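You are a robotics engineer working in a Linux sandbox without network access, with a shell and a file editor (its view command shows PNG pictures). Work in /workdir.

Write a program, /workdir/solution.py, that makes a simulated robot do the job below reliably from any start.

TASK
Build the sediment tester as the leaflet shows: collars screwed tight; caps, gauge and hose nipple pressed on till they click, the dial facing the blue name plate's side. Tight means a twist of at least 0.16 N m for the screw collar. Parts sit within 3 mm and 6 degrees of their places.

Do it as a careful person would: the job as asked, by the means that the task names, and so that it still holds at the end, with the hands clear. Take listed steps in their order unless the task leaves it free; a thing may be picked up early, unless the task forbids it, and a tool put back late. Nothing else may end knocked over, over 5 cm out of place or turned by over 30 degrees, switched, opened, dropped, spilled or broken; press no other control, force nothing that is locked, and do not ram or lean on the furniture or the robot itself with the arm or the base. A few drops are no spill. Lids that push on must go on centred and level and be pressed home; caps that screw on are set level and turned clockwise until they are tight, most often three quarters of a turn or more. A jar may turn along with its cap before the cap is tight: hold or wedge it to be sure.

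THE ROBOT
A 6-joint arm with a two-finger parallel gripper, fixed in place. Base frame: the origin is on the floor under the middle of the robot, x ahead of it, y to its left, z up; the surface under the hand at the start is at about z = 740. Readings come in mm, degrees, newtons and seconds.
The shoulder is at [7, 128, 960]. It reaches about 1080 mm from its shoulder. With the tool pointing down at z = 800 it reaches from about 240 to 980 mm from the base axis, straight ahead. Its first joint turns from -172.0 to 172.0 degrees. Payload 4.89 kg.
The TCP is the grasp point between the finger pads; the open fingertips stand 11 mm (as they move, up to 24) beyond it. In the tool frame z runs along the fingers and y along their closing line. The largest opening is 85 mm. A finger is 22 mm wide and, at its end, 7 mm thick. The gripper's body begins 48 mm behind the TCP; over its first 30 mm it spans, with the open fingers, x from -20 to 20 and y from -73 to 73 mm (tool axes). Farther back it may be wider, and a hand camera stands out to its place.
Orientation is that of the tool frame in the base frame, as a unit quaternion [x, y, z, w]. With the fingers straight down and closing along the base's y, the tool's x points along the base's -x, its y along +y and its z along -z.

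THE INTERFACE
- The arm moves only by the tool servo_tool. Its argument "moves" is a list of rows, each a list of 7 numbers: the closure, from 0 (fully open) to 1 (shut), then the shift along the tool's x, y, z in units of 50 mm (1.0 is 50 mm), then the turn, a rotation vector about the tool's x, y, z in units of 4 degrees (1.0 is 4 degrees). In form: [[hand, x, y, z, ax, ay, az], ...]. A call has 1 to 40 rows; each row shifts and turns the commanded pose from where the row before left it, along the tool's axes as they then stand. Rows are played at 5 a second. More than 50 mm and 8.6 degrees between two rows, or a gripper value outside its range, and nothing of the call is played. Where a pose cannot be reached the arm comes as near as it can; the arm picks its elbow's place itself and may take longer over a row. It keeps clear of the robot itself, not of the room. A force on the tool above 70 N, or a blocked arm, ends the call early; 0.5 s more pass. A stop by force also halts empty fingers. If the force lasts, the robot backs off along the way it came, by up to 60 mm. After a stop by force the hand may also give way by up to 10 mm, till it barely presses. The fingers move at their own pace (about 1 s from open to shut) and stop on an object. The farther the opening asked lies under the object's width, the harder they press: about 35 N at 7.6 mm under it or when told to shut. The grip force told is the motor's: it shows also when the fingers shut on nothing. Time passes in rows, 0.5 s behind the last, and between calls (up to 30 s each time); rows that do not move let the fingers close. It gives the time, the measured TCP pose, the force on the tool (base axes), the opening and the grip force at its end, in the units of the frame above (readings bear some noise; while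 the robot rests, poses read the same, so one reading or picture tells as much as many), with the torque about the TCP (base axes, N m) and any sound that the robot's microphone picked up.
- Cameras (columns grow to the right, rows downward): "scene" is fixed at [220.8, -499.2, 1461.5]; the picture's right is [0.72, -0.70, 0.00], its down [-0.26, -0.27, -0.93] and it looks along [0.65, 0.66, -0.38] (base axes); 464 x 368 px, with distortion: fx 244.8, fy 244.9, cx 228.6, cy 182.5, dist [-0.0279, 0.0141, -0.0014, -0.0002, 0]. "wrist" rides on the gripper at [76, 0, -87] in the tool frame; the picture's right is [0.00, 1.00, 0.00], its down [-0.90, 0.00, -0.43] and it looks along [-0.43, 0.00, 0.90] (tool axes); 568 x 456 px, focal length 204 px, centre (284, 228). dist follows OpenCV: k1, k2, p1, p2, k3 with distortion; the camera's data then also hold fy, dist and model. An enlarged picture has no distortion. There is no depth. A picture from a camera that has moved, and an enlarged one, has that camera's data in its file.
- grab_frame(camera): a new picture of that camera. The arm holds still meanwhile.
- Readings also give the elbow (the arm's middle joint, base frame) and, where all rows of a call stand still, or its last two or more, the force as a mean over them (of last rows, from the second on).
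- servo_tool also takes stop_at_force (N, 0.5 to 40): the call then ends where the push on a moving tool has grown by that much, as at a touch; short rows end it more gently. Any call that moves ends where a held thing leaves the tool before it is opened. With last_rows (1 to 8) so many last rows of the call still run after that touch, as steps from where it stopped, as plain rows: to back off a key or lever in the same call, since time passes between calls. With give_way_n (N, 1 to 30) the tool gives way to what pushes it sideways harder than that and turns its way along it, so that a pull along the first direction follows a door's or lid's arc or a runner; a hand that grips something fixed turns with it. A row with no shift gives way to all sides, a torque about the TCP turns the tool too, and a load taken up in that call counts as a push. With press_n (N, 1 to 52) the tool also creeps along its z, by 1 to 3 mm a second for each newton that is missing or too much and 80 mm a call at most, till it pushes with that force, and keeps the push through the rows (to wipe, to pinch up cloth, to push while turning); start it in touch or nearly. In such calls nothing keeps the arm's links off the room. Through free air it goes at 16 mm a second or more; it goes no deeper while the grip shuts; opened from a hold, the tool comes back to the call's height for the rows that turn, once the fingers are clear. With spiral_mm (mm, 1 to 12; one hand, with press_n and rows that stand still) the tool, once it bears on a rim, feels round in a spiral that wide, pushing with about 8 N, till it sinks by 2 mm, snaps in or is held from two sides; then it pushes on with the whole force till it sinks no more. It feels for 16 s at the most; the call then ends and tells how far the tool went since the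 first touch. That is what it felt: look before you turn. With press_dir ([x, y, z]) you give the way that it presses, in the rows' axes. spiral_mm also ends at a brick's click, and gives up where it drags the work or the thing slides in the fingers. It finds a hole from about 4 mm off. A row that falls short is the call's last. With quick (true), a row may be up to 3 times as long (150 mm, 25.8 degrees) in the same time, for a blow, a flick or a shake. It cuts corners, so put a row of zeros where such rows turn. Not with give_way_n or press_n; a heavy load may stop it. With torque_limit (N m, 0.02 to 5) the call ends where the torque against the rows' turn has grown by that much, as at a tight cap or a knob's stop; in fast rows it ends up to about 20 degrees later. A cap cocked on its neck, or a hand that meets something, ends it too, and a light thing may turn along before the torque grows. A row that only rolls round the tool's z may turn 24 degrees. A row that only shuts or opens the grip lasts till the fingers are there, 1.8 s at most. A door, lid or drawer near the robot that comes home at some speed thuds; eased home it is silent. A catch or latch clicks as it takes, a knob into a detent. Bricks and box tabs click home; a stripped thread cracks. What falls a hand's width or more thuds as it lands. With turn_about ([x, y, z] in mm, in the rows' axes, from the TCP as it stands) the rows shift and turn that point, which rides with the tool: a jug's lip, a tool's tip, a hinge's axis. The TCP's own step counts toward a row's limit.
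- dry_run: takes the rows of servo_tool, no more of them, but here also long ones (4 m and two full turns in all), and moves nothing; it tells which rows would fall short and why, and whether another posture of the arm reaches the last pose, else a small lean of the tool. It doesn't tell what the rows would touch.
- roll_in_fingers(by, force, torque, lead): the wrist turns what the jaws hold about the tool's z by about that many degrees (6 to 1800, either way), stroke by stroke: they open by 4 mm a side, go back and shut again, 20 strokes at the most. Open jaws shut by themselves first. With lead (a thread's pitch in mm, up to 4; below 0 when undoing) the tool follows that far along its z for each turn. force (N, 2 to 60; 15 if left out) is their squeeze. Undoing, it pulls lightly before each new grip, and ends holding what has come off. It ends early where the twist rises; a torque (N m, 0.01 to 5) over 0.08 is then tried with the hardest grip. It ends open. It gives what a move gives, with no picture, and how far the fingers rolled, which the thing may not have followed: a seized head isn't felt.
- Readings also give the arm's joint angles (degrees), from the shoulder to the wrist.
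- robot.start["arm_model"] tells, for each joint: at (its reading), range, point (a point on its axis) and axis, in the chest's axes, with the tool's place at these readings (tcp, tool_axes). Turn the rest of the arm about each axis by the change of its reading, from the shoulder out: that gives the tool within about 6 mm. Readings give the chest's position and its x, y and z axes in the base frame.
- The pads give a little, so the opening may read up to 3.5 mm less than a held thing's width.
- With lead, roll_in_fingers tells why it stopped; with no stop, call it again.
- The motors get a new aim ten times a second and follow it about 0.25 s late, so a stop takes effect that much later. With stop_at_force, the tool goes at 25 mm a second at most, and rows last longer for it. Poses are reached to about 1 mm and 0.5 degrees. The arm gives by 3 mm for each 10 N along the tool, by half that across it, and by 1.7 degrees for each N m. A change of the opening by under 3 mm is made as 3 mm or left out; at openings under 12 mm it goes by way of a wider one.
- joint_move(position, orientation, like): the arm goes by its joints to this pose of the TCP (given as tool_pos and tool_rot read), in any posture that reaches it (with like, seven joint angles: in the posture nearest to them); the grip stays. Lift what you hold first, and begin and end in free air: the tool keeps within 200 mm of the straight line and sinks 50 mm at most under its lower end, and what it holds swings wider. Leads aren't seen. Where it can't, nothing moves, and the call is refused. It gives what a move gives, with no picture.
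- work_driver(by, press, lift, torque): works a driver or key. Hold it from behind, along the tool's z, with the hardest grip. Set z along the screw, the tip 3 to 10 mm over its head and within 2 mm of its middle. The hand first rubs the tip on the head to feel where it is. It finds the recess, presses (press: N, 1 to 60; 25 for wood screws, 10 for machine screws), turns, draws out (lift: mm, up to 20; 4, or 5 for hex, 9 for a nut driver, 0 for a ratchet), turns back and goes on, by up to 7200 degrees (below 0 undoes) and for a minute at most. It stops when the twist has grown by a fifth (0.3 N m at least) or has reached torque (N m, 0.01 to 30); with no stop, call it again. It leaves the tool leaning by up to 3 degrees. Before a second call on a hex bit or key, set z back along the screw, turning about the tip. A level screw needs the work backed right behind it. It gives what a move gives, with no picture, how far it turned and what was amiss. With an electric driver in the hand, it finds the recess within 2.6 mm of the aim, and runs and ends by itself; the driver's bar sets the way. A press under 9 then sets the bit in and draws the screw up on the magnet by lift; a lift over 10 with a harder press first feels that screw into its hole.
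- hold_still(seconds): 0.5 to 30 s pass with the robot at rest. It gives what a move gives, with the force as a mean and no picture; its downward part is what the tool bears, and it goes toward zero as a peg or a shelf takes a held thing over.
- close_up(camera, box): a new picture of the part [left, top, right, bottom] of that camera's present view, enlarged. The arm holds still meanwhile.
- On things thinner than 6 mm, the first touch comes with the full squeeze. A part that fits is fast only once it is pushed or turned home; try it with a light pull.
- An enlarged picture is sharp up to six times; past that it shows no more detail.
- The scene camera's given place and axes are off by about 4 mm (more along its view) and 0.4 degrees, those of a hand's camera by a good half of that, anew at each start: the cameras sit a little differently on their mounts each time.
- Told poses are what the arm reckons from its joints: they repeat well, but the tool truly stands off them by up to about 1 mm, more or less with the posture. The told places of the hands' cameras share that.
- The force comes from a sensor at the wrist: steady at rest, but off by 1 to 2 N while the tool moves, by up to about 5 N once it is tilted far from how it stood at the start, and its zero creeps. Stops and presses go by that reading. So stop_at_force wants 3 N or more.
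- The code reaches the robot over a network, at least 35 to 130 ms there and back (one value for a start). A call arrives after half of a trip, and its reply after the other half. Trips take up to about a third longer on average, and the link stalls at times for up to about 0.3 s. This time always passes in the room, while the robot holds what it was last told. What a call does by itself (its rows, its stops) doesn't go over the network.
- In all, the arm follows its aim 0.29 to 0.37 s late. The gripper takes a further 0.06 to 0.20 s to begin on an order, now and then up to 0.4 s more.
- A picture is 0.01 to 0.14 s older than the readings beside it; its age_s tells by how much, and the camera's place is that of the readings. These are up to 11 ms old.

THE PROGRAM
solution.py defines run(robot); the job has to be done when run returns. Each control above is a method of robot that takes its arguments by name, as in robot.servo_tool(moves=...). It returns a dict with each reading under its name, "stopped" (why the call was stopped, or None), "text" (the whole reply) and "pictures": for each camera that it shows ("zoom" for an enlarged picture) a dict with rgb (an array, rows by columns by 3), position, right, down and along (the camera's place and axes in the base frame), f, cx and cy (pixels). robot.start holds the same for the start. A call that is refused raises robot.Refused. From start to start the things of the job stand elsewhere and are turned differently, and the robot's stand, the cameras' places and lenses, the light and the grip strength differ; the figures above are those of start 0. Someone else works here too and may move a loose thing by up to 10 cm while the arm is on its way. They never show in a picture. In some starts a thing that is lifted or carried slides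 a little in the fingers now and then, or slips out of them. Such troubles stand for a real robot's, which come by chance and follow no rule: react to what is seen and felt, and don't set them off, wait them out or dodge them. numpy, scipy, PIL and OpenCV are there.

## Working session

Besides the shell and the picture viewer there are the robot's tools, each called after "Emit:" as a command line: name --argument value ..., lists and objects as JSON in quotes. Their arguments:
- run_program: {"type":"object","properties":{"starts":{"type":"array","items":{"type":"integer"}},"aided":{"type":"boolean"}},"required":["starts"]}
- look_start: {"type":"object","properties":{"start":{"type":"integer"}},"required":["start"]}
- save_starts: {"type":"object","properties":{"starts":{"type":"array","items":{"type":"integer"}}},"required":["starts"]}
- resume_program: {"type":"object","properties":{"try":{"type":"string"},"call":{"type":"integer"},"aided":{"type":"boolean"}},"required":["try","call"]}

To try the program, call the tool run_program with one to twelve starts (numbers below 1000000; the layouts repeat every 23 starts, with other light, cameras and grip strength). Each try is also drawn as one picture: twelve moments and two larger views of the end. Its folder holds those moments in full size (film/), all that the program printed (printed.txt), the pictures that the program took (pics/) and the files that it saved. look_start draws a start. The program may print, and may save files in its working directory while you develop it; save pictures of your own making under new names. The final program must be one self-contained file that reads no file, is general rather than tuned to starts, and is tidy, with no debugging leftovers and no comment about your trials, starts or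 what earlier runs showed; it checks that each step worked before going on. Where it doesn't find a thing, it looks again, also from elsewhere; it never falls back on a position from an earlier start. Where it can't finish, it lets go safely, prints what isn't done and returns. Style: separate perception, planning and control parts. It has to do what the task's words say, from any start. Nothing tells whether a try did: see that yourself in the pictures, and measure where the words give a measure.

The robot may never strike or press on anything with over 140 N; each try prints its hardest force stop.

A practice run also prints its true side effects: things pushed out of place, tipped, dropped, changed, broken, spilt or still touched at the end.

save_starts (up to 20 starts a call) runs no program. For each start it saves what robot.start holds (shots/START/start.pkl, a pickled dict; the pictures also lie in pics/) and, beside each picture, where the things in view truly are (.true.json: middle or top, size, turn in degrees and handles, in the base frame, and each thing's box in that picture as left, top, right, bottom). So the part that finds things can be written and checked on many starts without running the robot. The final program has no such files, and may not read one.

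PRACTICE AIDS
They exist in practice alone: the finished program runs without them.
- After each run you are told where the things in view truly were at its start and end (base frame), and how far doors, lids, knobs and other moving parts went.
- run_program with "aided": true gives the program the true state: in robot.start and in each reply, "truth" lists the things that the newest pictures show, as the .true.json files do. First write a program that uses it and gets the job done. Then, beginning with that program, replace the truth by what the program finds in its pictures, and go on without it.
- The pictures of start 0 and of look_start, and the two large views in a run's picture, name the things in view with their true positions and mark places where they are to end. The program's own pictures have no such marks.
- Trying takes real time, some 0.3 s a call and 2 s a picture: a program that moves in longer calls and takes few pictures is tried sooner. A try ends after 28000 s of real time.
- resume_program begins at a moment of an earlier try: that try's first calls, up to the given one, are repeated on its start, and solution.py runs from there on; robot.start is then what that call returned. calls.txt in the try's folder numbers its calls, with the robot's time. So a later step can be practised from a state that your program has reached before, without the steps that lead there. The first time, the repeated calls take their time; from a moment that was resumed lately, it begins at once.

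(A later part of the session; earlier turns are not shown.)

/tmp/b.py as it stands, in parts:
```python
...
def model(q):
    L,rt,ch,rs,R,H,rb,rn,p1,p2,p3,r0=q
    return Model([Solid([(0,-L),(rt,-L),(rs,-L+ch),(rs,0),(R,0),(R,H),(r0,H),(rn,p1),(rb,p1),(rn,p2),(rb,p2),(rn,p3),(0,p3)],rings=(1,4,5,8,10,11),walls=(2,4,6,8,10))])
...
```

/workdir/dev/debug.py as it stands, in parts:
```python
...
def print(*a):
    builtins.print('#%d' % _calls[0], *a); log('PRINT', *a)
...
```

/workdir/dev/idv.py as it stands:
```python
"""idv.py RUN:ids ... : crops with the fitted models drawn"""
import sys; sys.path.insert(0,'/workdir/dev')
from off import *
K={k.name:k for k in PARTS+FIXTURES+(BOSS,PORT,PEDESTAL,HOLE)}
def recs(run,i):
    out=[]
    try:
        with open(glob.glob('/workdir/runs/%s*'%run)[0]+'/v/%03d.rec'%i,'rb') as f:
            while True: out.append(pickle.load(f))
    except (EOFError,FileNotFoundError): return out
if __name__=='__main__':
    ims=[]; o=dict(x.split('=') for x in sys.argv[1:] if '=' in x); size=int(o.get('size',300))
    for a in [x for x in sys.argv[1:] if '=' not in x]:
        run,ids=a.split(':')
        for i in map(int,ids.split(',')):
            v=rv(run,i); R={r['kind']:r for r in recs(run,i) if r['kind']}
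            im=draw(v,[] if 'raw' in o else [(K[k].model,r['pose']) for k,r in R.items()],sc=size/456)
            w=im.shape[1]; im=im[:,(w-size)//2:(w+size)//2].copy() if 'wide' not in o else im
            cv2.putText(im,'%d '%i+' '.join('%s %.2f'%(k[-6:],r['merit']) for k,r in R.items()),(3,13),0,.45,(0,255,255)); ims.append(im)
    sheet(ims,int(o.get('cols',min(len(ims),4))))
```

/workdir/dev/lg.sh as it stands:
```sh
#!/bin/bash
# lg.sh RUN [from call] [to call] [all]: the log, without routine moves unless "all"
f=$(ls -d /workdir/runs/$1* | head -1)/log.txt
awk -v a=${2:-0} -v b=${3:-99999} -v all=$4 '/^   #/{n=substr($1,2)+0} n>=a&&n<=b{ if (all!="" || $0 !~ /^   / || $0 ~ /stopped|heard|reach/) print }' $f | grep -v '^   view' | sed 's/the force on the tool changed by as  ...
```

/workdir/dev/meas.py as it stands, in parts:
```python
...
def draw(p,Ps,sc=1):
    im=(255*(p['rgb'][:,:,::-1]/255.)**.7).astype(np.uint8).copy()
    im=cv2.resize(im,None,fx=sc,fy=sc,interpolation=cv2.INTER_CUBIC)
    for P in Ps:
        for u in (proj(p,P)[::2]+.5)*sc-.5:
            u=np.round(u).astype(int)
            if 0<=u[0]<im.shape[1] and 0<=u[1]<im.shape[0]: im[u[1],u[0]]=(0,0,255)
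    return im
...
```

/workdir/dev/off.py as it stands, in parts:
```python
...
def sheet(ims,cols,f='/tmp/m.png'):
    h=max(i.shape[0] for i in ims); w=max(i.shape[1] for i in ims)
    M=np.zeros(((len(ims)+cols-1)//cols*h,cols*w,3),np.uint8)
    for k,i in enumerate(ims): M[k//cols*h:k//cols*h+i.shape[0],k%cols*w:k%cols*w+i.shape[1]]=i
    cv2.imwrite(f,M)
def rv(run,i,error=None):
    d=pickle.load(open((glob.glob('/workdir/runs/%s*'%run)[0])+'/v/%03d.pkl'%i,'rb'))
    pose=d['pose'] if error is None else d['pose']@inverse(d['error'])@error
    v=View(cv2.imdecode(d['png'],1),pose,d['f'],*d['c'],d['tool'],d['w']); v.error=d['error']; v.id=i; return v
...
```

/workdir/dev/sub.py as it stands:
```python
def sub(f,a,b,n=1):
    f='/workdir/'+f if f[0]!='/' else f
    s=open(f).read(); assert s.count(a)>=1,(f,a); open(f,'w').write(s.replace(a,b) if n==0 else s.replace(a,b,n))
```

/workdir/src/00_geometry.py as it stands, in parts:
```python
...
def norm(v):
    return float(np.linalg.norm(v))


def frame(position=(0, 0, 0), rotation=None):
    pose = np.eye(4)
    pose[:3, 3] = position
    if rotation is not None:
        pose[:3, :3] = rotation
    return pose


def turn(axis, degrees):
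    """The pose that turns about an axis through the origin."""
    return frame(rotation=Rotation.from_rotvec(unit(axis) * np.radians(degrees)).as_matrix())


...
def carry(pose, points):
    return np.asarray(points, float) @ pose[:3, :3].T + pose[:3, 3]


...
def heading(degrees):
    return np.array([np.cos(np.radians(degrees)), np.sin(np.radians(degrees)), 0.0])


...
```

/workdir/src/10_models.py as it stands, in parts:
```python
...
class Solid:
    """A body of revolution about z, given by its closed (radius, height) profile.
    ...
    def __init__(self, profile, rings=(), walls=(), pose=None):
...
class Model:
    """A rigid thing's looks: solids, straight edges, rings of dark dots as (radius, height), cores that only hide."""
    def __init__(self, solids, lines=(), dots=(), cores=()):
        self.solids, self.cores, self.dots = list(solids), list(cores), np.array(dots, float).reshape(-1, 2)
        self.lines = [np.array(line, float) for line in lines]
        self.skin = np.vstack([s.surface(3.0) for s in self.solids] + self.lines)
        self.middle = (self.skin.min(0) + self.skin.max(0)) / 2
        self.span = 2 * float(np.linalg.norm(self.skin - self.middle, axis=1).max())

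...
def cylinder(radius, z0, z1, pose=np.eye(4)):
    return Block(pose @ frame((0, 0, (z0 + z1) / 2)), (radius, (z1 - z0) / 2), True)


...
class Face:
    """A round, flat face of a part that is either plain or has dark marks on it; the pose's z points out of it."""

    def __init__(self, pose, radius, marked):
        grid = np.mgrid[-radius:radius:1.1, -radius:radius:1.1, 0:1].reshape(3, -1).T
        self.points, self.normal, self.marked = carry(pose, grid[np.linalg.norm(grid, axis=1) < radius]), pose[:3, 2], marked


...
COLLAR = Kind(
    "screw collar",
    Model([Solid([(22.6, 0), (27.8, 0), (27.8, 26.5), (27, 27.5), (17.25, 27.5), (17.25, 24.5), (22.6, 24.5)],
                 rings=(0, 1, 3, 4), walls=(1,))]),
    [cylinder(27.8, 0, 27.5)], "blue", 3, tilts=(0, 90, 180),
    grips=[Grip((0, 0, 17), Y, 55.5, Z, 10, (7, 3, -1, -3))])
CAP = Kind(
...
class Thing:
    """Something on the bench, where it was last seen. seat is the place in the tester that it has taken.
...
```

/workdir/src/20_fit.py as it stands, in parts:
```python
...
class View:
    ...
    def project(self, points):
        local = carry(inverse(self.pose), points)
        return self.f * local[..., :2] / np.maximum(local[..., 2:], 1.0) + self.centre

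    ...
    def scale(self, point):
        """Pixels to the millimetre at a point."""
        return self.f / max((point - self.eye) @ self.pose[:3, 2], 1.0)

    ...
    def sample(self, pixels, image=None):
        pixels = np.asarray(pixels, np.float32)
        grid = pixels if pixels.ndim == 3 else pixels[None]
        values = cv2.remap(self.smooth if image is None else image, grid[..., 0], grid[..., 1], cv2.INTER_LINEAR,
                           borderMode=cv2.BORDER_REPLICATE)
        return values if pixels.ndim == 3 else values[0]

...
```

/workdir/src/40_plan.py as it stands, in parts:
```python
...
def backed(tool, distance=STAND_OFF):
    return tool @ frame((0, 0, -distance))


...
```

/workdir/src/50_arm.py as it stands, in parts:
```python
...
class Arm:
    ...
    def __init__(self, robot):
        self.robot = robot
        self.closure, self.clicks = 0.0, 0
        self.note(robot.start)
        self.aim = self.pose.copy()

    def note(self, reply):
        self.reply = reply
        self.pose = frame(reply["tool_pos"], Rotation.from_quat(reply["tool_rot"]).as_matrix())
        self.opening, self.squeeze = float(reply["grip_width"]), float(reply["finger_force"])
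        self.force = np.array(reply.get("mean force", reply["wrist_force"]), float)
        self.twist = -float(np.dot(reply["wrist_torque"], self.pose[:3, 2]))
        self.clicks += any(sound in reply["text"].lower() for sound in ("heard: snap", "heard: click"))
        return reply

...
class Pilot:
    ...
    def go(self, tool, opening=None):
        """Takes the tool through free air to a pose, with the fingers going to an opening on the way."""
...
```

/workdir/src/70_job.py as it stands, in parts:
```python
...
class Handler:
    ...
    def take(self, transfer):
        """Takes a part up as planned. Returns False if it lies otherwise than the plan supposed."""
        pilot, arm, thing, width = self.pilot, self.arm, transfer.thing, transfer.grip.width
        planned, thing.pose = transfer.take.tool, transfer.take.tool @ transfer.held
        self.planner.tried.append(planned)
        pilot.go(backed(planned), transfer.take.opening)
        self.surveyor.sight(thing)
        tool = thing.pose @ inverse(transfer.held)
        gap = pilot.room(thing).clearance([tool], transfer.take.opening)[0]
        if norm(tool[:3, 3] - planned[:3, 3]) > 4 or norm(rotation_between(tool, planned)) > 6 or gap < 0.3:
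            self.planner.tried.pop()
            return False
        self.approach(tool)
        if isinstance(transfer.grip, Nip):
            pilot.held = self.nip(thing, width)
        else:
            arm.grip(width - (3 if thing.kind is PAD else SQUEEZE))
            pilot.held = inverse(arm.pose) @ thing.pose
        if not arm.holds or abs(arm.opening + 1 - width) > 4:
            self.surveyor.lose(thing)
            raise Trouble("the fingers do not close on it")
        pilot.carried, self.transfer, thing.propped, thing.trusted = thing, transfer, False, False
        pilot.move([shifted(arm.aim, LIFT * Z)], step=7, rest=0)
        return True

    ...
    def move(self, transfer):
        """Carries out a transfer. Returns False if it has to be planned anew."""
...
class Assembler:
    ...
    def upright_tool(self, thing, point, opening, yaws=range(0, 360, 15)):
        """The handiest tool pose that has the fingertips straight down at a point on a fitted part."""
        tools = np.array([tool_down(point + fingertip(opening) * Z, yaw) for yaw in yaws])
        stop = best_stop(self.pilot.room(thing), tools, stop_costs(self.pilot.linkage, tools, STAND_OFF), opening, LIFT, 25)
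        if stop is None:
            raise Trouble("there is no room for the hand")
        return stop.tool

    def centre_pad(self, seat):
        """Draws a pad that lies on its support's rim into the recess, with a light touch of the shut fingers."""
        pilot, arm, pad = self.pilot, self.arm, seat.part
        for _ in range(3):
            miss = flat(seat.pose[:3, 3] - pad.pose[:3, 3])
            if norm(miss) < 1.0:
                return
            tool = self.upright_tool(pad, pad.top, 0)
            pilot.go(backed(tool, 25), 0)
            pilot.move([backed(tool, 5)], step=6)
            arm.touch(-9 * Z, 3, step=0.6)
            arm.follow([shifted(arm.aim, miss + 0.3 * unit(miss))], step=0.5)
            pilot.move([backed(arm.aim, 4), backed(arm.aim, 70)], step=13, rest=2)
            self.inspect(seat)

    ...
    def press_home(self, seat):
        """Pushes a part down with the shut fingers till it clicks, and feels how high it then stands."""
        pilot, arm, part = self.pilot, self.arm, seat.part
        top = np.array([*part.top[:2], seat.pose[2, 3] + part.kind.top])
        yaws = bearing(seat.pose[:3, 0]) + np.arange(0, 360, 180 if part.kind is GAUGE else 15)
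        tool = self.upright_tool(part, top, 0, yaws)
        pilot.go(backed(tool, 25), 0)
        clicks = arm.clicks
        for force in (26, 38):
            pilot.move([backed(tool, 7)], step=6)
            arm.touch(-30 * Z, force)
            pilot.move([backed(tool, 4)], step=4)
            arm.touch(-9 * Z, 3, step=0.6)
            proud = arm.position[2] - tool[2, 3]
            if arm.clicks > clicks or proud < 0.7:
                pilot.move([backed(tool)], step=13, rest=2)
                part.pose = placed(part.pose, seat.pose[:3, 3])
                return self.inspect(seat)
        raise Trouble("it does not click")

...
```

```bash
cd /workdir && W=165 dev/lg.sh 045_start12 280 450 | grep -v "^SEARCH" | cut -c1-165
```

```text
 #284 t499 [772.7 348.6 890.6] F [-1.7 0.3 1.9] Tw -0.01 w 32.8 41.3 stopped in row 10: FORCE
LOWER True [0.48 0.12 0.24] F [-1.7 0.3 1.9]
STAND v112 filter funnel [767.99 352.64 827.49] d [-0.59 0.63 0.32] axis [0. -0.] yaw 140.9 m 0.65
INSPECT filter funnel off [-0.1 0.75 0.56] tilt 0.0 m 0.52
SEAT 9 screw collar try 1 call 287 13:26:18 cpu 110
PLAN 2.2s screw collar [878.7 230.6 774.] tilt 0 dir 0 seat [0. -0. 38.] [-0. 0. -1.] | lean 0 roll -8 open 70 c 0.7 | lean 0 roll 2 open 70 c 1.5
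STAND v113 filter funnel [735.85 435.86 827.43] d [0.08 -0.05 -0.14] axis [-0.1 0.] yaw 20.7 m 0.74
SIGHT v114 screw collar [877. 231.5 775.1] tilt 0 dir 15 d [-1.67 0.98 1.06] rot 0.1 m 0.69
 #296 t522 [855.6 270.5 963.9] F [0.7 -1.1 -0.1] Tw -0.00 w 41.2 0.1 stopped in row 6: the held thing left the tool
PRINT screw collar: it is not in the fingers
LOSE screw collar [855.4 270.8 939.5] tilt 1 dir 16
SEAT 9 screw collar try 2 call 298 13:26:36 cpu 113
IDENT v115 [862. 273.] 1s
IDENT v115 P [862. 273.] 2s
FIX v116 funnel board funnel board [939.6 175.3 751.] tilt 0 dir 138 0.72
IDENT v117 [857. 349.] 0.35 screw collar [856.6 346.4 754.6] tilt 180 dir -132 1s
IDENT v117 P [857. 349.] 0.34 P screw collar [853.2 340.1 767.4] tilt 20 dir -120 | 0.32 P screw collar [853.7 341.3 762.7] tilt 173 dir 118 2s
CROSS v117 v118 4 0.34 P screw collar [857.4 347.4 752.7] tilt 177 dir 122 | 0.33 screw collar [857.1 347.2 753.7] tilt 180 dir 102
IDENT v118 [854. 347.] 0.42 screw collar [857.1 347.6 755.1] tilt 0 dir -0 | 0.35 screw collar [856.7 347.7 754.4] tilt 180 dir 143 1s
IDENT v118 P [854. 347.] 0.42 P screw collar [857. 347.7 755.5] tilt 0 dir -0 | 0.40 P screw collar [858.5 347.2 751.7] tilt 178 dir -66 3s
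CROSS v118 v117 4 0.39 screw collar [857.3 347.5 754.7] tilt 0 dir -0 | 0.36 P screw collar [857.5 347.6 754.5] tilt 1 dir -0
PLAN 2.5s screw collar [857.3 347.5 754.7] tilt 0 dir -0 seat [0. -0. 38.] [-0. 0. -1.] | lean 0 roll 60 open 70 c 0.7 | lean 0 roll 2 open 70 c 1.5
STAND v119 filter funnel [735.93 435.89 827.42] d [0.08 0.03 -0.01] axis [-0.1 0.1] yaw 20.7 m 0.74
SIGHT v120 screw collar [857.3 347.5 755.2] tilt 0 dir 135 d [0.04 -0.02 0.54] rot 0.1 m 0.39
HAND v121 screw collar [0.79 -0.11 37.35] d [0.72 -0.05 -0.48] rot [0.3 0.2 -0.] m 0.58
STAND v121 filter funnel [735.95 435.9 827.48] d [0.02 0.01 0.06] axis [-0.2 0.] yaw 20.7 m 0.74
 #320 t581 [736.3 436.2 874.] F [-0.3 0.2 1.3] Tw 0.00 w 54.8 41.7 stopped in row 40: FORCE
LOWER False [0.16 0.44 16.46] F [-0.3 0.2 1.3]
HAND v122 screw collar [0.91 -0.13 37.35] d [0.12 -0.03 -0.] rot [0.1 0.3 -0.] m 0.59
STAND v122 filter funnel [735.95 435.88 827.54] d [0.01 -0.02 0.06] axis [-0.2 0.1] yaw 20.7 m 0.74
 #331 t604 [735.9 436.1 874.5] F [-0.3 0. 1.2] Tw -0.01 w 54.8 42.4 stopped in row 39: FORCE
LOWER False [-0.05 0.02 16.9] F [-0.3 0. 1.2]
HAND v123 screw collar [0.97 -0.15 37.33] d [0.06 -0.01 -0.02] rot [0. 0.1 0.] m 0.59
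STAND v123 filter funnel [735.95 435.86 827.46] d [-0. -0.02 -0.08] axis [-0.2 0.1] yaw 20.7 m 0.74
 #336 t620 [736.5 435.2 874.3] F [0.4 0.4 0.5] Tw -0.01 w 54.5 41.1 stopped in row 40: FORCE
LOWER False [0.41 0.23 16.8] F [0.4 0.4 0.5]
HAND v124 screw collar [1.19 -0.19 37.3] d [0.22 -0.05 -0.02] rot [0.1 0.5 -0.] m 0.58
STAND v124 filter funnel [735.95 435.86 827.41] d [-0. 0. -0.05] axis [-0.2 0.1] yaw 20.7 m 0.74
 #343 t638 [736.4 436.6 874.1] F [1. -0.6 1.] Tw 0.01 w 54.5 42.1 stopped in row 40: FORCE
LOWER False [0.07 0.13 16.67] F [1. -0.6 1.]
HAND v125 screw collar [1.36 -0.23 37.3] d [0.17 -0.04 -0.] rot [0.1 0.4 -0.] m 0.58
STAND v125 filter funnel [735.96 435.84 827.43] d [0.01 -0.02 0.01] axis [-0.2 0.1] yaw 20.7 m 0.74
 #349 t655 [735.7 435.9 874.2] F [-0.3 -0.2 1.1] Tw 0.01 w 54.5 41.4 stopped in row 40: FORCE
LOWER False [0.36 0.24 16.75] F [-0.3 -0.2 1.1]
HAND v126 screw collar [1.37 -0.24 37.31] d [0.01 -0.01 0.01] rot [0. 0. -0.] m 0.58
STAND v126 filter funnel [735.94 435.86 827.36] d [-0.02 0.02 -0.06] axis [-0.1 0.1] yaw 20.7 m 0.74
 #355 t672 [737.2 435.7 874.2] F [0. -0.2 1.3] Tw -0.01 w 54.5 42.3 stopped in row 40: FORCE
LOWER False [0.44 0.69 16.8] F [0. -0.2 1.3]
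HAND v127 screw collar [1.49 -0. 42.71] d [0.13 0.24 5.4] rot [-0.6 -0.7 0.] m 0.52
HAND v128 screw collar [1.38 0.03 42.8] d [-0.11 0.03 0.09] rot [-0.1 -0.1 0.] m 0.57
STAND v128 filter funnel [735.98 435.89 827.36] d [0.04 0.03 -0.] axis [-0.2 0.1] yaw 20.7 m 0.74
 #369 t699 [735.8 437.4 879.4] F [0.2 -0.2 1.2] Tw 0.01 w 54.0 42.3 stopped in row 40: FORCE
LOWER False [0.16 -0.11 16.52] F [0.2 -0.2 1.2]
PRINT screw collar: it does not go down into its place
 #373 t708 [846.5 356.8 983.4] F [-0.3 -0.4 0.1] Tw -0.00 w 41.2 0.0 heard: thud stopped in row 12: the held thing left the tool
PRINT screw collar: it is not in the fingers
LOSE screw collar [845.6 357.6 954.2] tilt 1 dir 144
SEAT 9 screw collar try 4 call 375 13:30:06 cpu 130
IDENT v129 [845. 358.] 0.49 screw collar [845.3 361.6 754.9] tilt 0 dir 0 | 0.37 screw collar [845.4 361.6 754.4] tilt 180 dir 147 0s
IDENT v129 P [845. 358.] 0.53 P screw collar [845.9 360.7 756.2] tilt 6 dir 122 | 0.34 P screw collar [845.6 360.8 757.7] tilt 177 dir 107 2s
CROSS v129 v130 4 0.44 screw collar [845.4 361.7 755.3] tilt 0 dir 0 | 0.38 P screw collar [845.4 361.6 755.4] tilt 0 dir 0
IDENT v130 [843. 362.] 0.37 screw collar [845.9 361.6 754.9] tilt 0 dir 0 | 0.32 screw collar [845.7 361.8 754.3] tilt 180 dir -33 1s
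IDENT v130 P [843. 362.] 0.40 P screw collar [844.2 362. 756.7] tilt 1 dir -0 | 0.28 P screw collar [844.7 361.9 754.7] tilt 177 dir -18 3s
CROSS v130 v129 4 0.43 screw collar [845.4 361.7 755.3] tilt 0 dir 0 | 0.38 P screw collar [845.4 361.7 755.4] tilt 0 dir 0
PLAN 2.4s screw collar [845.4 361.7 755.3] tilt 0 dir 0 seat [0. -0. 38.] [-0. 0. -1.] | lean 0 roll -44 open 70 c 1.1 | lean 0 roll 2 open 70 c 1.5
STAND v131 filter funnel [735.93 436.65 827.53] d [-0.04 0.76 0.17] axis [-0.1 0.1] yaw 20.7 m 0.71
SIGHT v132 screw collar [845.7 361.3 755.4] tilt 0 dir 60 d [0.38 -0.33 0.05] rot 0.2 m 0.44
HAND v133 screw collar [-0.27 0.13 37.59] d [-0.01 0.12 -0.29] rot [-0. 0.1 -0.] m 0.57
STAND v133 filter funnel [735.94 436.63 827.5] d [0.01 -0.02 -0.03] axis [-0.1 0.1] yaw 20.7 m 0.71
 #391 t759 [735.3 436.9 874.6] F [0.7 -0.5 1.1] Tw 0.01 w 56.0 41.5 stopped in row 40: FORCE
LOWER False [0.02 0.19 16.82] F [0.7 -0.5 1.1]
HAND v134 screw collar [-0.19 0.14 37.54] d [0.09 0.01 -0.05] rot [-0. 0.2 -0.] m 0.58
STAND v134 filter funnel [735.94 436.6 827.4] d [-0. -0.03 -0.1] axis [-0.1 0.1] yaw 20.7 m 0.70
 #401 t781 [735.3 436.9 874.5] F [1.2 -0.8 0.8] Tw 0.02 w 56.0 41.6 stopped in row 40: FORCE
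LOWER False [-0.08 0.46 16.86] F [1.2 -0.8 0.8]
HAND v135 screw collar [-0.09 0.14 37.52] d [0.09 0. -0.02] rot [0. 0.2 -0.] m 0.58
STAND v135 filter funnel [735.92 436.67 827.4] d [-0.02 0.06 0.] axis [-0.1 0.1] yaw 20.7 m 0.70
 #405 t787 [734.9 436.2 940.2] F [0.6 -0.7 1.4] Tw -0.00 w 56.0 41.9 stopped in row 6: FORCE
PRINT screw collar: a move ended early (stopped in row 6: FORCE
 #409 t800 [846. 361.8 779.7] F [0.8 -0.8 0.9] Tw -0.00 w 56.0 42.2 stopped in row 23: FORCE
LOSE screw collar [846.1 361.9 755.9] tilt 0 dir 60
SEAT 9 screw collar try 5 call 411 13:31:36 cpu 142
IDENT v136 [841. 360.] 0.39 screw collar [846.3 362.2 755.] tilt 0 dir -0 | 0.32 screw collar [845.8 362. 754.4] tilt 180 dir -46 1s
IDENT v136 P [841. 360.] 0.42 P screw collar [846.3 362.2 755.1] tilt 1 dir 0 | 0.35 P screw collar [845.6 362. 754.4] tilt 177 dir 2 4s
CROSS v136 v137 5 0.38 screw collar [846.4 362.3 755.] tilt 0 dir -0 | 0.36 screw collar [846.5 362.2 753.9] tilt 180 dir -25
IDENT v137 [848. 360.] 0.40 screw collar [846.5 362.5 755.] tilt 0 dir 0 | 0.40 screw collar [846.8 362. 754.6] tilt 180 dir -46 1s
IDENT v137 P [848. 360.] 0.47 P screw collar [846.9 361.9 754.6] tilt 177 dir 122 | 0.42 P screw collar [846.7 362.1 755.9] tilt 0 dir -0 2s
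CROSS v137 v136 5 0.36 screw collar [846.4 362.3 755.] tilt 0 dir 0 | 0.35 P screw collar [846.5 362.5 754.9] tilt 1 dir -0
PLAN 2.5s screw collar [846.4 362.3 755.] tilt 0 dir -0 seat [0. -0. 38.] [-0. 0. -1.] | lean 0 roll 46 open 70 c 1.1 | lean 0 roll 2 open 70 c 1.5
STAND v138 filter funnel [736.2 436.48 827.57] d [0.28 -0.19 0.17] axis [-0.2 0.1] yaw 20.7 m 0.71
SIGHT v139 screw collar [846.2 362.4 755.2] tilt 0 dir 150 d [-0.14 0.16 0.23] rot 0.0 m 0.45
HAND v140 screw collar [0.68 -0.05 37.47] d [0.44 -0.21 -0.47] rot [0.2 0.2 0.] m 0.58
STAND v140 filter funnel [736.21 436.47 827.55] d [0.01 -0.01 -0.02] axis [-0.2 0.1] yaw 20.7 m 0.71
 #426 t844 [736.3 436.5 939.4] F [0.5 -0.7 -0.8] Tw -0.02 w 56.0 41.8 stopped in row 6: FORCE
PRINT screw collar: a move ended early (stopped in row 6: FORCE
 #430 t857 [846.4 362.1 779.5] F [0.6 0. 1.3] Tw 0.01 w 56.0 41.6 stopped in row 24: FORCE
LOSE screw collar [845.9 362.6 755.8] tilt 0 dir 150
SEAT 9 screw collar try 6 call 432 13:32:31 cpu 154
IDENT v141 [846. 363.] 0.47 screw collar [845.6 362.2 754.9] tilt 0 dir 0 | 0.39 screw collar [845.8 362.1 754.4] tilt 180 dir -153 1s
IDENT v141 P [846. 363.] 0.39 P screw collar [845.9 361.8 752.3] tilt 179 dir 135 | 0.36 P screw collar [844.8 363.2 756.4] tilt 8 dir -53 2s
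CROSS v141 v142 5 0.41 screw collar [845.7 362.1 755.5] tilt 0 dir -0 | 0.36 screw collar [845.9 362.1 754.4] tilt 180 dir -120
IDENT v142 [842. 363.] 0.36 screw collar [846.3 362. 754.9] tilt 0 dir 0 | 0.34 screw collar [845.9 362.1 754.5] tilt 180 dir -4 1s
IDENT v142 P [842. 363.] 0.37 P screw collar [844.2 362.5 757.1] tilt 1 dir -0 | 0.36 P screw collar [845.6 362.2 754.4] tilt 178 dir -26 3s
CROSS v142 v141 5 0.40 screw collar [845.7 362.1 755.5] tilt 0 dir 0 | 0.36 P screw collar [845.6 362.1 755.6] tilt 0 dir 0
PLAN 2.3s screw collar [845.7 362.1 755.5] tilt 0 dir -0 seat [0. -0. 38.] [-0. 0. -1.] | lean 0 roll -164 open 70 c 1.2 | lean 0 roll 2 open 70 c 1.5
STAND v143 filter funnel [736.23 436.55 827.42] d [0.03 0.08 -0.14] axis [-0.2 0.1] yaw 20.7 m 0.70
SIGHT v144 screw collar [846.3 361.9 755.4] tilt 0 dir -0 d [0.65 -0.24 -0.09] rot 0.0 m 0.42
 #444 t895 [846.1 362.3 803.4] F [0.1 -0.2 -0.4] Tw -0.00 w 41.2 0.1 stopped in row 4: the held thing left the tool
PRINT screw collar: it is not in the fingers
LOSE screw collar [846.4 362.1 779.7] tilt 0 dir 0
SEAT 9 screw collar try 7 call 446 13:33:08 cpu 165
IDENT v145 [848. 362.] 0.40 screw collar [846.6 358. 755.] tilt 0 dir -0 | 0.39 screw collar [846.8 358. 754.] tilt 180 dir -177 1s
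IDENT v145 P [848. 362.] 0.47 P screw collar [845.2 358.2 750.] tilt 179 dir 179 | 0.43 P screw collar [846.5 358. 755.4] tilt 1 dir -0 2s
CROSS v145 v146 6 0.40 screw collar [846.6 357.9 755.1] tilt 0 dir -0 | 0.40 screw collar [846.7 357.9 753.5] tilt 180 dir 168
IDENT v146 [841. 356.] 0.41 screw collar [846.6 357.8 755.2] tilt 0 dir -0 | 0.19 screw collar [847.4 358.1 754.7] tilt 180 dir -117 1s
IDENT v146 P [841. 356.] 0.36 P screw collar [846.1 357.6 758.6] tilt 180 dir -126 | 0.18 P screw collar [848.5 360.4 774.2] tilt 114 dir 18 2s
CROSS v146 v145 2 0.41 screw collar [846.7 357.9 755.1] tilt 0 dir -0 | 0.33 P screw collar [846.7 357.8 753.6] tilt 177 dir 168
PLAN 1.2s screw collar [846.7 357.9 755.1] tilt 0 dir -0 seat [0. -0. 38.] [-0. 0. -1.] | lean 0 roll -14 open 70 c 1.0 | lean 0 roll 2 open 70 c 1.5
```

```bash
cd /workdir && python3 dev/idv.py 045_start12:114,117,118,120,121,129,130,145 size=330 raw=1; cp /tmp/m.png /tmp/m1.png; python3 dev/idv.py 045_start12:114,117,118,120,121,129,130,145 size=330
```

```text
(no output)
```

View /tmp/m1.png

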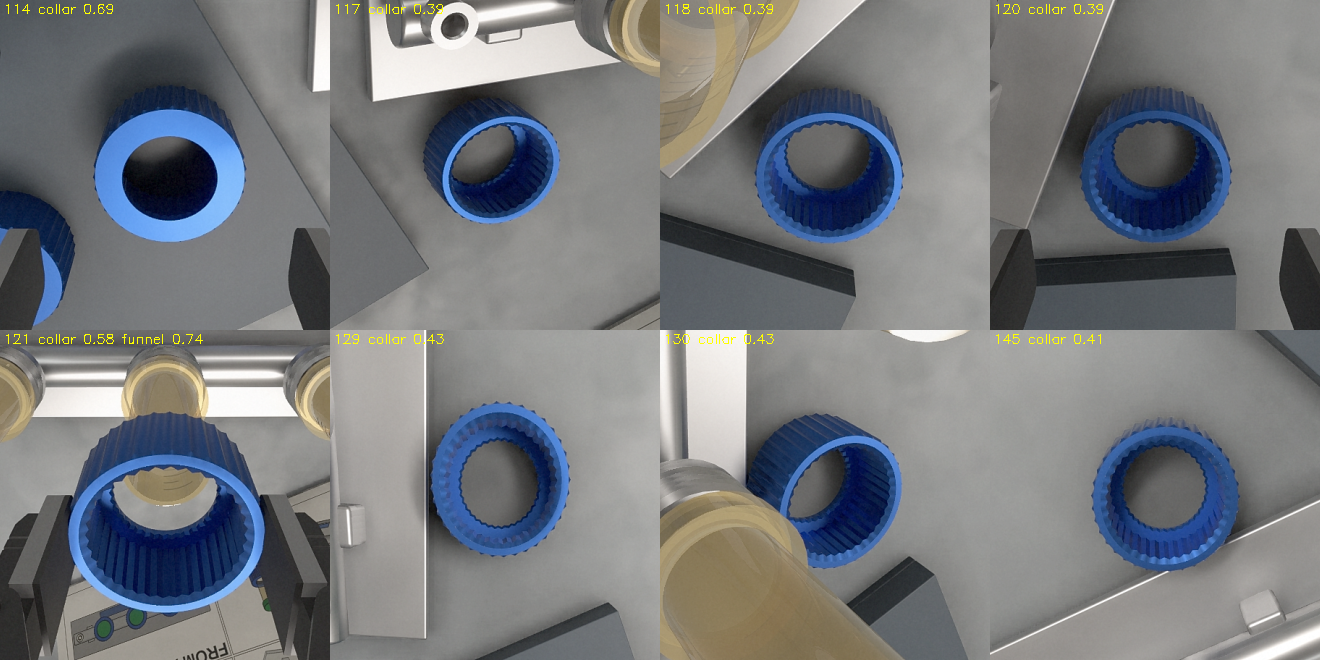

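```bash
cd /workdir && cat dev/meas.py | head -40; cat > /tmp/t.py <<'E'
import sys; sys.path.insert(0,'/workdir/dev')
from idv import *
ims=[]
for i in (118,121,129,145):
    v=rv('045_start12',i); r=[r for r in recs('045_start12',i) if r['kind']=='screw collar'][-1]
    pose=r['pose']@frame(27.5*Z)@turn(X,180)
    if Thing(COLLAR,pose).tilt<90: pose=r['pose']
    M=Model([Solid(COLLAR.model.solids[0].profile,rings=(0,1,4,5))])
    c=v.project(carry(pose,13*Z)); s=v.scale(pose[:3,3]); sc=560/(s*75)
    im=draw(v,[(M,pose)],sc=sc); c=(c*sc).astype(int); ims.append(cv2.getRectSubPix(im,(560,560),(float(c[0]),float(c[1]))))
    # radial profile at the rim's plane
    a=np.arange(0,360,1.); R=np.arange(20,30,.2)
    for z in (0,):
        P=np.array([[r_*heading(x)+z*Z for x in a] for r_ in R]); val=v.sample(v.project(carry(pose,P)))[...,2]
        print(i,' '.join('%.1f:%d'%(r_,np.median(x)) for r_,x in zip(R[8:45:2],val[8:45:2])))
sheet(ims,2)
E
python3 /tmp/t.py
```

```text
import numpy as np, pickle, cv2
from scipy.optimize import least_squares
from scipy.spatial.transform import Rotation as Rot
def load(n,d='runs/006_start0'): return pickle.load(open(f'/workdir/{d}/{n}.pkl','rb'))
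def proj(p,P):
    d=np.asarray(P,float)-p['position']; z=d@p['along']
    return np.stack([p['cx']+p['f']*(d@p['right'])/z-.5,p['cy']+p['f']*(d@p['down'])/z-.5],-1)
def ray(p,u,v):
    d=p['along']+p['right']*(u+.5-p['cx'])/p['f']+p['down']*(v+.5-p['cy'])/p['f']; return d/np.linalg.norm(d)
def onz(p,u,v,z):
    d=ray(p,u,v); return p['position']+d*(z-p['position'][2])/d[2]
def rect(p,O,ex,ey,w,h,s,grid=10):
    xs=(np.arange(int(w*s))+.5)/s-w/2; ys=h/2-(np.arange(int(h*s))+.5)/s
    P=np.array(O,float)+xs[None,:,None]*np.array(ex)+ys[:,None,None]*np.array(ey)
    uv=proj(p,P).astype(np.float32)
    im=cv2.remap(p['rgb'][:,:,::-1],uv[...,0],uv[...,1],cv2.INTER_CUBIC)
    im=(255*(im/255.)**.75).astype(np.uint8)
    if grid:
        for g in np.arange(-400,400,grid):
            x=int(round((g+w/2)*s-.5)); y=int(round((h/2-g)*s-.5))
            if 0<=x<im.shape[1]: im[:,x]=im[:,x]*.6+np.array([0,0,100]); cv2.putText(im,'%d'%g,(x+2,10),0,.35,(0,255,255))
            if 0<=y<im.shape[0]: im[y]=im[y]*.6+np.array([0,0,100]); cv2.putText(im,'%d'%g,(2,y-2),0,.35,(0,255,255))
    return im
def circ(c,r,a=(0,0,1),t0=0,t1=360,n=120,e1=None):
    a=np.array(a,float)
    if e1 is None: e1=np.cross(a,[0,1,0.01])
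    e1=e1/np.linalg.norm(e1); e2=np.cross(a,e1); t=np.radians(np.linspace(t0,t1,n))
    return np.array(c)+r*(np.cos(t)[:,None]*e1+np.sin(t)[:,None]*e2)
def edges(p,P,rng):
    uv=proj(p,P); t=np.gradient(uv,axis=0); t/=np.linalg.norm(t,axis=1)[:,None]; n=np.c_[-t[:,1],t[:,0]]
    s=np.arange(-rng,rng+.01,.5); q=(uv[:,None]+s[None,:,None]*n[:,None]).astype(np.float32)
    im=cv2.GaussianBlur(p['rgb'].astype(np.float32),(0,0),.8)
    pr=cv2.remap(im,q[...,0],q[...,1],cv2.INTER_LINEAR); g=np.linalg.norm(np.gradient(pr,axis=1),axis=2)
    k=g.argmax(1); ok=(k>0)&(k<len(s)-1)&(uv[:,0]>3)&(uv[:,0]<564)&(uv[:,1]>3)&(uv[:,1]<452)
    return uv+s[k][:,None]*n,n,ok
def fit(fn,x0,rngs=(10,6,4,3,3)):
    x=np.array(x0,float)
    for r in rngs:
        E=[edges(p,P,r) for p,P in fn(x)]
        res=lambda x:np.concatenate([(((proj(p,P)-e)*n).sum(1))[ok] for (p,P),(e,n,ok) in zip(fn(x),E)])
118 21.6:70 22.0:77 22.4:86 22.8:88 23.2:87 23.6:88 24.0:98 24.4:135 24.8:155 25.2:165 25.6:166 26.0:166 26.4:164 26.8:147 27.2:113 27.6:86 28.0:82 28.4:79 28.8:78
121 21.6:80 22.0:85 22.4:88 22.8:91 23.2:92 23.6:93 24.0:126 24.4:209 24.8:230 25.2:222 25.6:215 26.0:209 26.4:205 26.8:181 27.2:92 27.6:67 28.0:64 28.4:63 28.8:62
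129 21.6:87 22.0:96 22.4:100 22.8:101 23.2:102 23.6:104 24.0:115 24.4:136 24.8:153 25.2:159 25.6:160 26.0:161 26.4:157 26.8:140 27.2:106 27.6:91 28.0:95 28.4:95 28.8:95
145 21.6:75 22.0:80 22.4:88 22.8:92 23.2:96 23.6:97 24.0:99 24.4:106 24.8:109 25.2:111 25.6:112 26.0:112 26.4:110 26.8:103 27.2:93 27.6:82 28.0:81 28.4:83 28.8:83
```

View /tmp/m.png

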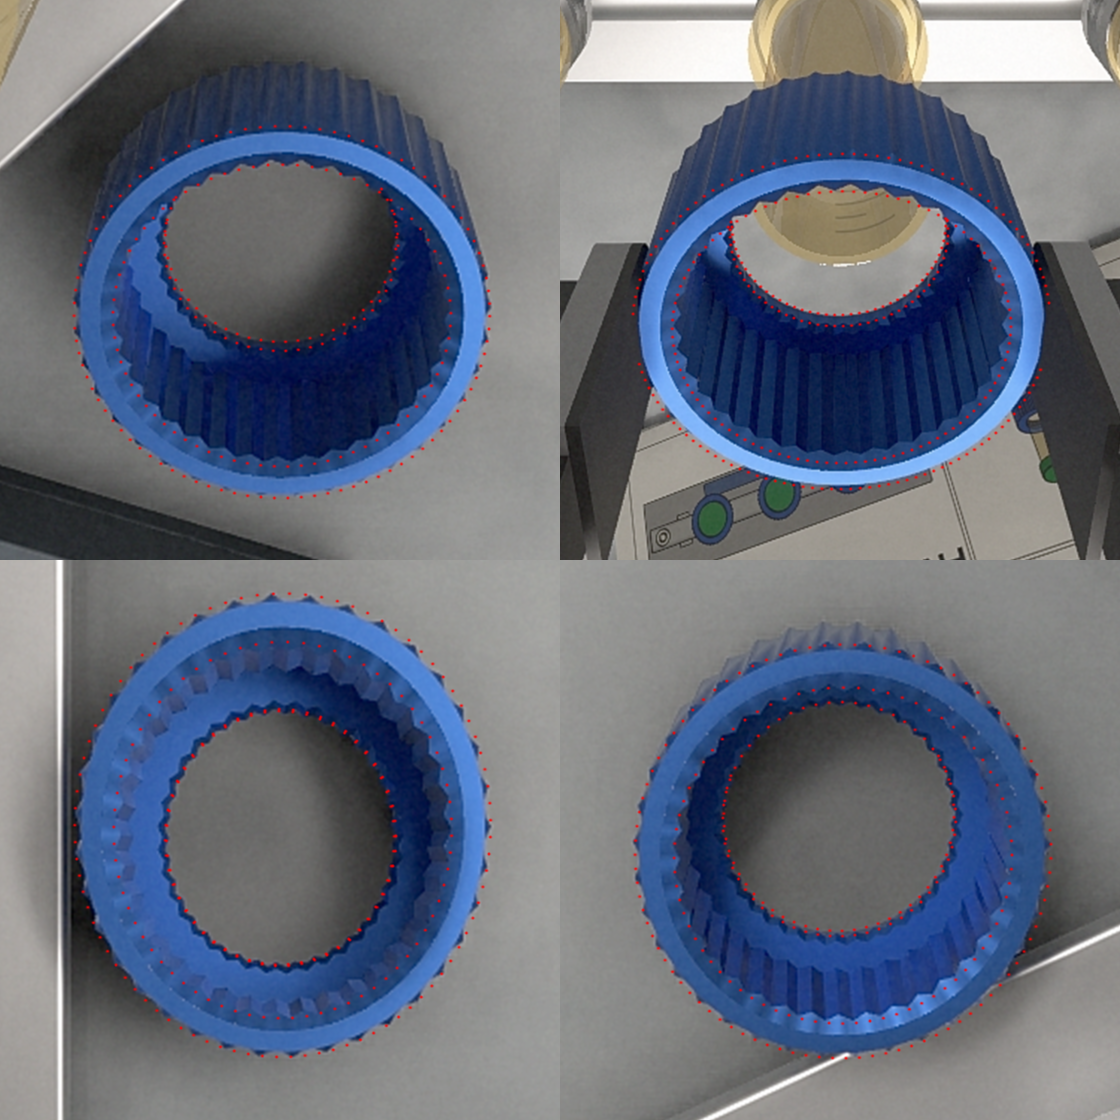

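```bash
cd /workdir && python3 - <<'E'
import sys; sys.path.insert(0,'dev')
from sub import sub
sub('src/10_models.py','''    Model([Solid([(22.6, 0), (27.8, 0), (27.8, 26.5), (27, 27.5), (17.25, 27.5), (17.25, 24.5), (22.6, 24.5)],
                 rings=(0, 1, 3, 4), walls=(1,))]),
    [cylinder(27.8, 0, 27.5)], "blue", 3, tilts=(0, 90, 180),
''','''    Model([Solid([(24.2, 0), (27, 0), (27.8, 1), (27.8, 26.5), (27, 27.5), (17.25, 27.5), (17.25, 24.5), (22.2, 24.5),
                  (22.2, 2.5)], rings=(0, 1, 2, 4, 5), walls=(2,))]),
    [cylinder(27.8, 0, 27.5)], "blue", 3, tilts=(0, 90, 180), faces=[Face(frame(27.5 * Z), 25.5, False, hole=19)],
''')
sub('src/10_models.py','''    def __init__(self, pose, radius, marked):
        grid = np.mgrid[-radius:radius:1.1, -radius:radius:1.1, 0:1].reshape(3, -1).T
        self.points, self.normal, self.marked = carry(pose, grid[np.linalg.norm(grid, axis=1) < radius]), pose[:3, 2], marked
''','''    def __init__(self, pose, radius, marked, hole=0.0):
        grid = np.mgrid[-radius:radius:1.1, -radius:radius:1.1, 0:1].reshape(3, -1).T
        radii = np.linalg.norm(grid, axis=1)
        self.points, self.normal, self.marked = carry(pose, grid[(radii >= hole) & (radii < radius)]), pose[:3, 2], marked
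''')
f='src/70_job.py'
sub(f,'''            tool = self.upright_tool(pad, pad.top, 0)
            pilot.go(backed(tool, 25), 0)
            pilot.move([backed(tool, 5)], step=6)
''','''            tool = self.upright_tool(pad, pad.top + 5 * Z, 0)
            pilot.go(backed(tool, 20), 0)
            pilot.move([tool], step=6)
''')
sub(f,'''        clicks = arm.clicks
''','')
sub(f,'if arm.clicks > clicks or proud < 0.7:','if arm.clicked or proud < 0.7:')
sub(f,'''        pilot.carried, self.transfer, thing.propped, thing.trusted = thing, transfer, False, False
''','''        pilot.carried, self.transfer = thing, transfer
        thing.propped = thing.trusted = arm.clicked = False
''')
sub('src/50_arm.py','self.closure, self.clicks = 0.0, 0','self.closure, self.clicked = 0.0, False')
sub('src/50_arm.py','self.clicks += any(','self.clicked |= any(')
E
export OMP_NUM_THREADS=1; (python3 dev/reid.py collar '045_start1*' > /tmp/a.txt 2>&1 &  python3 dev/reid.py collar '045_start[2-6]' > /tmp/b.txt 2>&1; wait); cat /tmp/a.txt /tmp/b.txt | sed 's/^[^ ]*\/..\/045_//; s/  */ /g' | grep -v " P " | cut -c1-150 | head -70
```

```text
start1 42 was 0.67 ollar [935. -24.4 774.1] t0 d-0 now 0.72 ollar [935. -24.4 774.1] t0 d-0
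start1 43 was 0.66 ollar [999.5 -80.2 774. ] t0 d0 now 0.75 ollar [999.4 -80.2 774.1] t0 d0
start1 44 same 0.72
start10 43 was 0.66 ollar [910.9 31.9 775. ] t0 d0 now 0.73 ollar [910.8 31.9 775. ] t0 d0
start10 44 same 0.58
start10 45 same 0.60
start11 42 was 0.67 ollar [935. -24.4 774.1] t0 d-0 now 0.72 ollar [935. -24.4 774.1] t0 d-0
start11 43 was 0.66 ollar [999.5 -80.2 774. ] t0 d0 now 0.75 ollar [999.4 -80.2 774.1] t0 d0
start11 44 same 0.72
start12 17 was 0.65 ollar [878.7 230.6 774. ] t0 d0 now 0.71 ollar [878.5 230.7 774.2] t0 d0 | 0.37 ollar [878.6 230.8 774.1] t180 d-31
start12 38 was 0.69 ollar [941. 174.8 775.1] t0 d-0 now 0.80 ollar [940.9 174.8 775.1] t0 d-0 | 0.42 ollar [940.7 174.8 775.2] t180 d-6
start12 39 was 0.65 ollar [1004.9 118.5 775.1] t0 d0 now 0.77 ollar [1004.8 118.5 775.2] t0 d0
start12 117 was 0.35 ollar [856.6 346.4 754.6] t180 d-132 now 0.67 ollar [856.9 347. 754.9] t180 d48
start12 118 was 0.42 ollar [857.1 347.6 755.1] t0 d-0 now 0.63 ollar [857. 347.6 755.3] t180 d-34
start12 129 was 0.49 ollar [845.3 361.6 754.9] t0 d0 now 0.56 ollar [845.4 361.7 755.1] t180 d-94
start12 130 was 0.37 ollar [845.9 361.6 754.9] t0 d0 now 0.55 ollar [845.6 361.7 755.1] t180 d-31
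start12 136 was 0.39 ollar [846.3 362.2 755. ] t0 d-0 now 0.61 ollar [846.1 362.2 755.2] t180 d12
start12 137 was 0.40 ollar [846.5 362.5 755. ] t0 d0 now 0.60 ollar [846.5 362.3 755.3] t180 d131
start12 141 was 0.47 ollar [845.6 362.2 754.9] t0 d0 now 0.54 ollar [845.7 362.1 755.2] t180 d-114
start12 142 was 0.36 ollar [846.3 362. 754.9] t0 d0 now 0.53 ollar [845.9 362.1 755.3] t180 d-32
start12 145 was 0.40 ollar [846.6 358. 755. ] t0 d-0 now 0.55 ollar [846.6 358. 755.2] t180 d-170
start12 146 was 0.41 ollar [846.6 357.8 755.2] t0 d-0 now 0.68 ollar [846.5 357.8 755.3] t180 d13
start12 155 was 0.39 ollar [847.8 358.3 755.1] t0 d-0 now 0.68 ollar [847.7 358.3 755.2] t180 d13
start12 156 was 0.44 ollar [847.9 358.6 755.1] t0 d0 now 0.59 ollar [848. 358.5 755.3] t180 d132
start12 195 same 0.83
start12 206 same 0.82
start12 217 same 0.83
start12 228 same 0.84
start12 239 was 0.66 ollar [942.7 175.1 775.4] t0 d0 now 0.76 ollar [942.6 175.1 775.4] t0 d0
start12 250 was 0.65 ollar [943.2 175.2 775.4] t0 d0 now 0.74 ollar [943.1 175.2 775.4] t0 d0
start2 53 same 0.61
start2 54 same 0.58
start2 55 same 0.64
start3 17 was 0.64 ollar [873.6 167.8 773.7] t0 d-0 now 0.75 ollar [873.6 167.8 773.7] t0 d-0
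start3 45 was 0.65 ollar [994.9 47.5 774. ] t0 d-0 now 0.73 ollar [994.8 47.5 774. ] t0 d-0 | 0.39 ollar [994.7 47.6 774. ] t180 d34
start3 46 was 0.62 ollar [934.7 107.5 774.1] t0 d-0 now 0.66 ollar [934.6 107.5 774.1] t0 d-0
start4 42 was 0.64 ollar [896.8 -23.7 773.7] t0 d-0 now 0.70 ollar [896.7 -23.7 773.7] t0 d-0
start4 43 was 0.65 ollar [946.1 -92.9 773.6] t0 d-0 now 0.70 ollar [946.1 -92.9 773.6] t0 d-0 | 0.39 ollar [945.9 -92.9 773.6] t180 d33
start4 44 was 0.62 ollar [ 995.5 -162.1 773.5] t0 d-0 now 0.71 ollar [ 995.5 -162.1 773.5] t0 d-0
start5 18 was 0.58 ollar [834.6 213.6 773.8] t0 d0 now 0.68 ollar [834.5 213.6 773.8] t0 d0
start5 44 was 0.54 ollar [957.5 94.9 774.1] t0 d0 now 0.64 ollar [957.4 94.9 774.2] t0 d0 | 0.34 ollar [957.3 95. 774.3] t180 d-10
start5 45 same 0.57
start5 53 was 0.47 ollar [956.9 94.3 774.3] t0 d-0 now 0.67 ollar [956.6 94.2 774.4] t0 d-0 | 0.43 ollar [956.3 94.1 774.6] t180 d38
start5 54 was 0.58 ollar [895.1 153.3 774.5] t0 d0 now 0.66 ollar [895.1 153.2 774.5] t0 d0
start5 80 was 0.58 ollar [895.6 154.1 774.1] t0 d0 now 0.68 ollar [895.5 154.1 774.2] t0 d0
start6 39 was 0.69 ollar [931.8 152.5 773.9] t0 d-0 now 0.78 ollar [931.8 152.4 774. ] t0 d-0
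start6 40 was 0.66 ollar [1002.3 -2.4 773.8] t0 d-0 now 0.76 ollar [1002.2 -2.4 773.9] t0 d-0
start6 41 was 0.69 ollar [967. 75. 773.9] t0 d-0 now 0.79 ollar [967. 75. 774.] t0 d-0 | 0.40 ollar [966.8 75. 773.9] t180 d29
```

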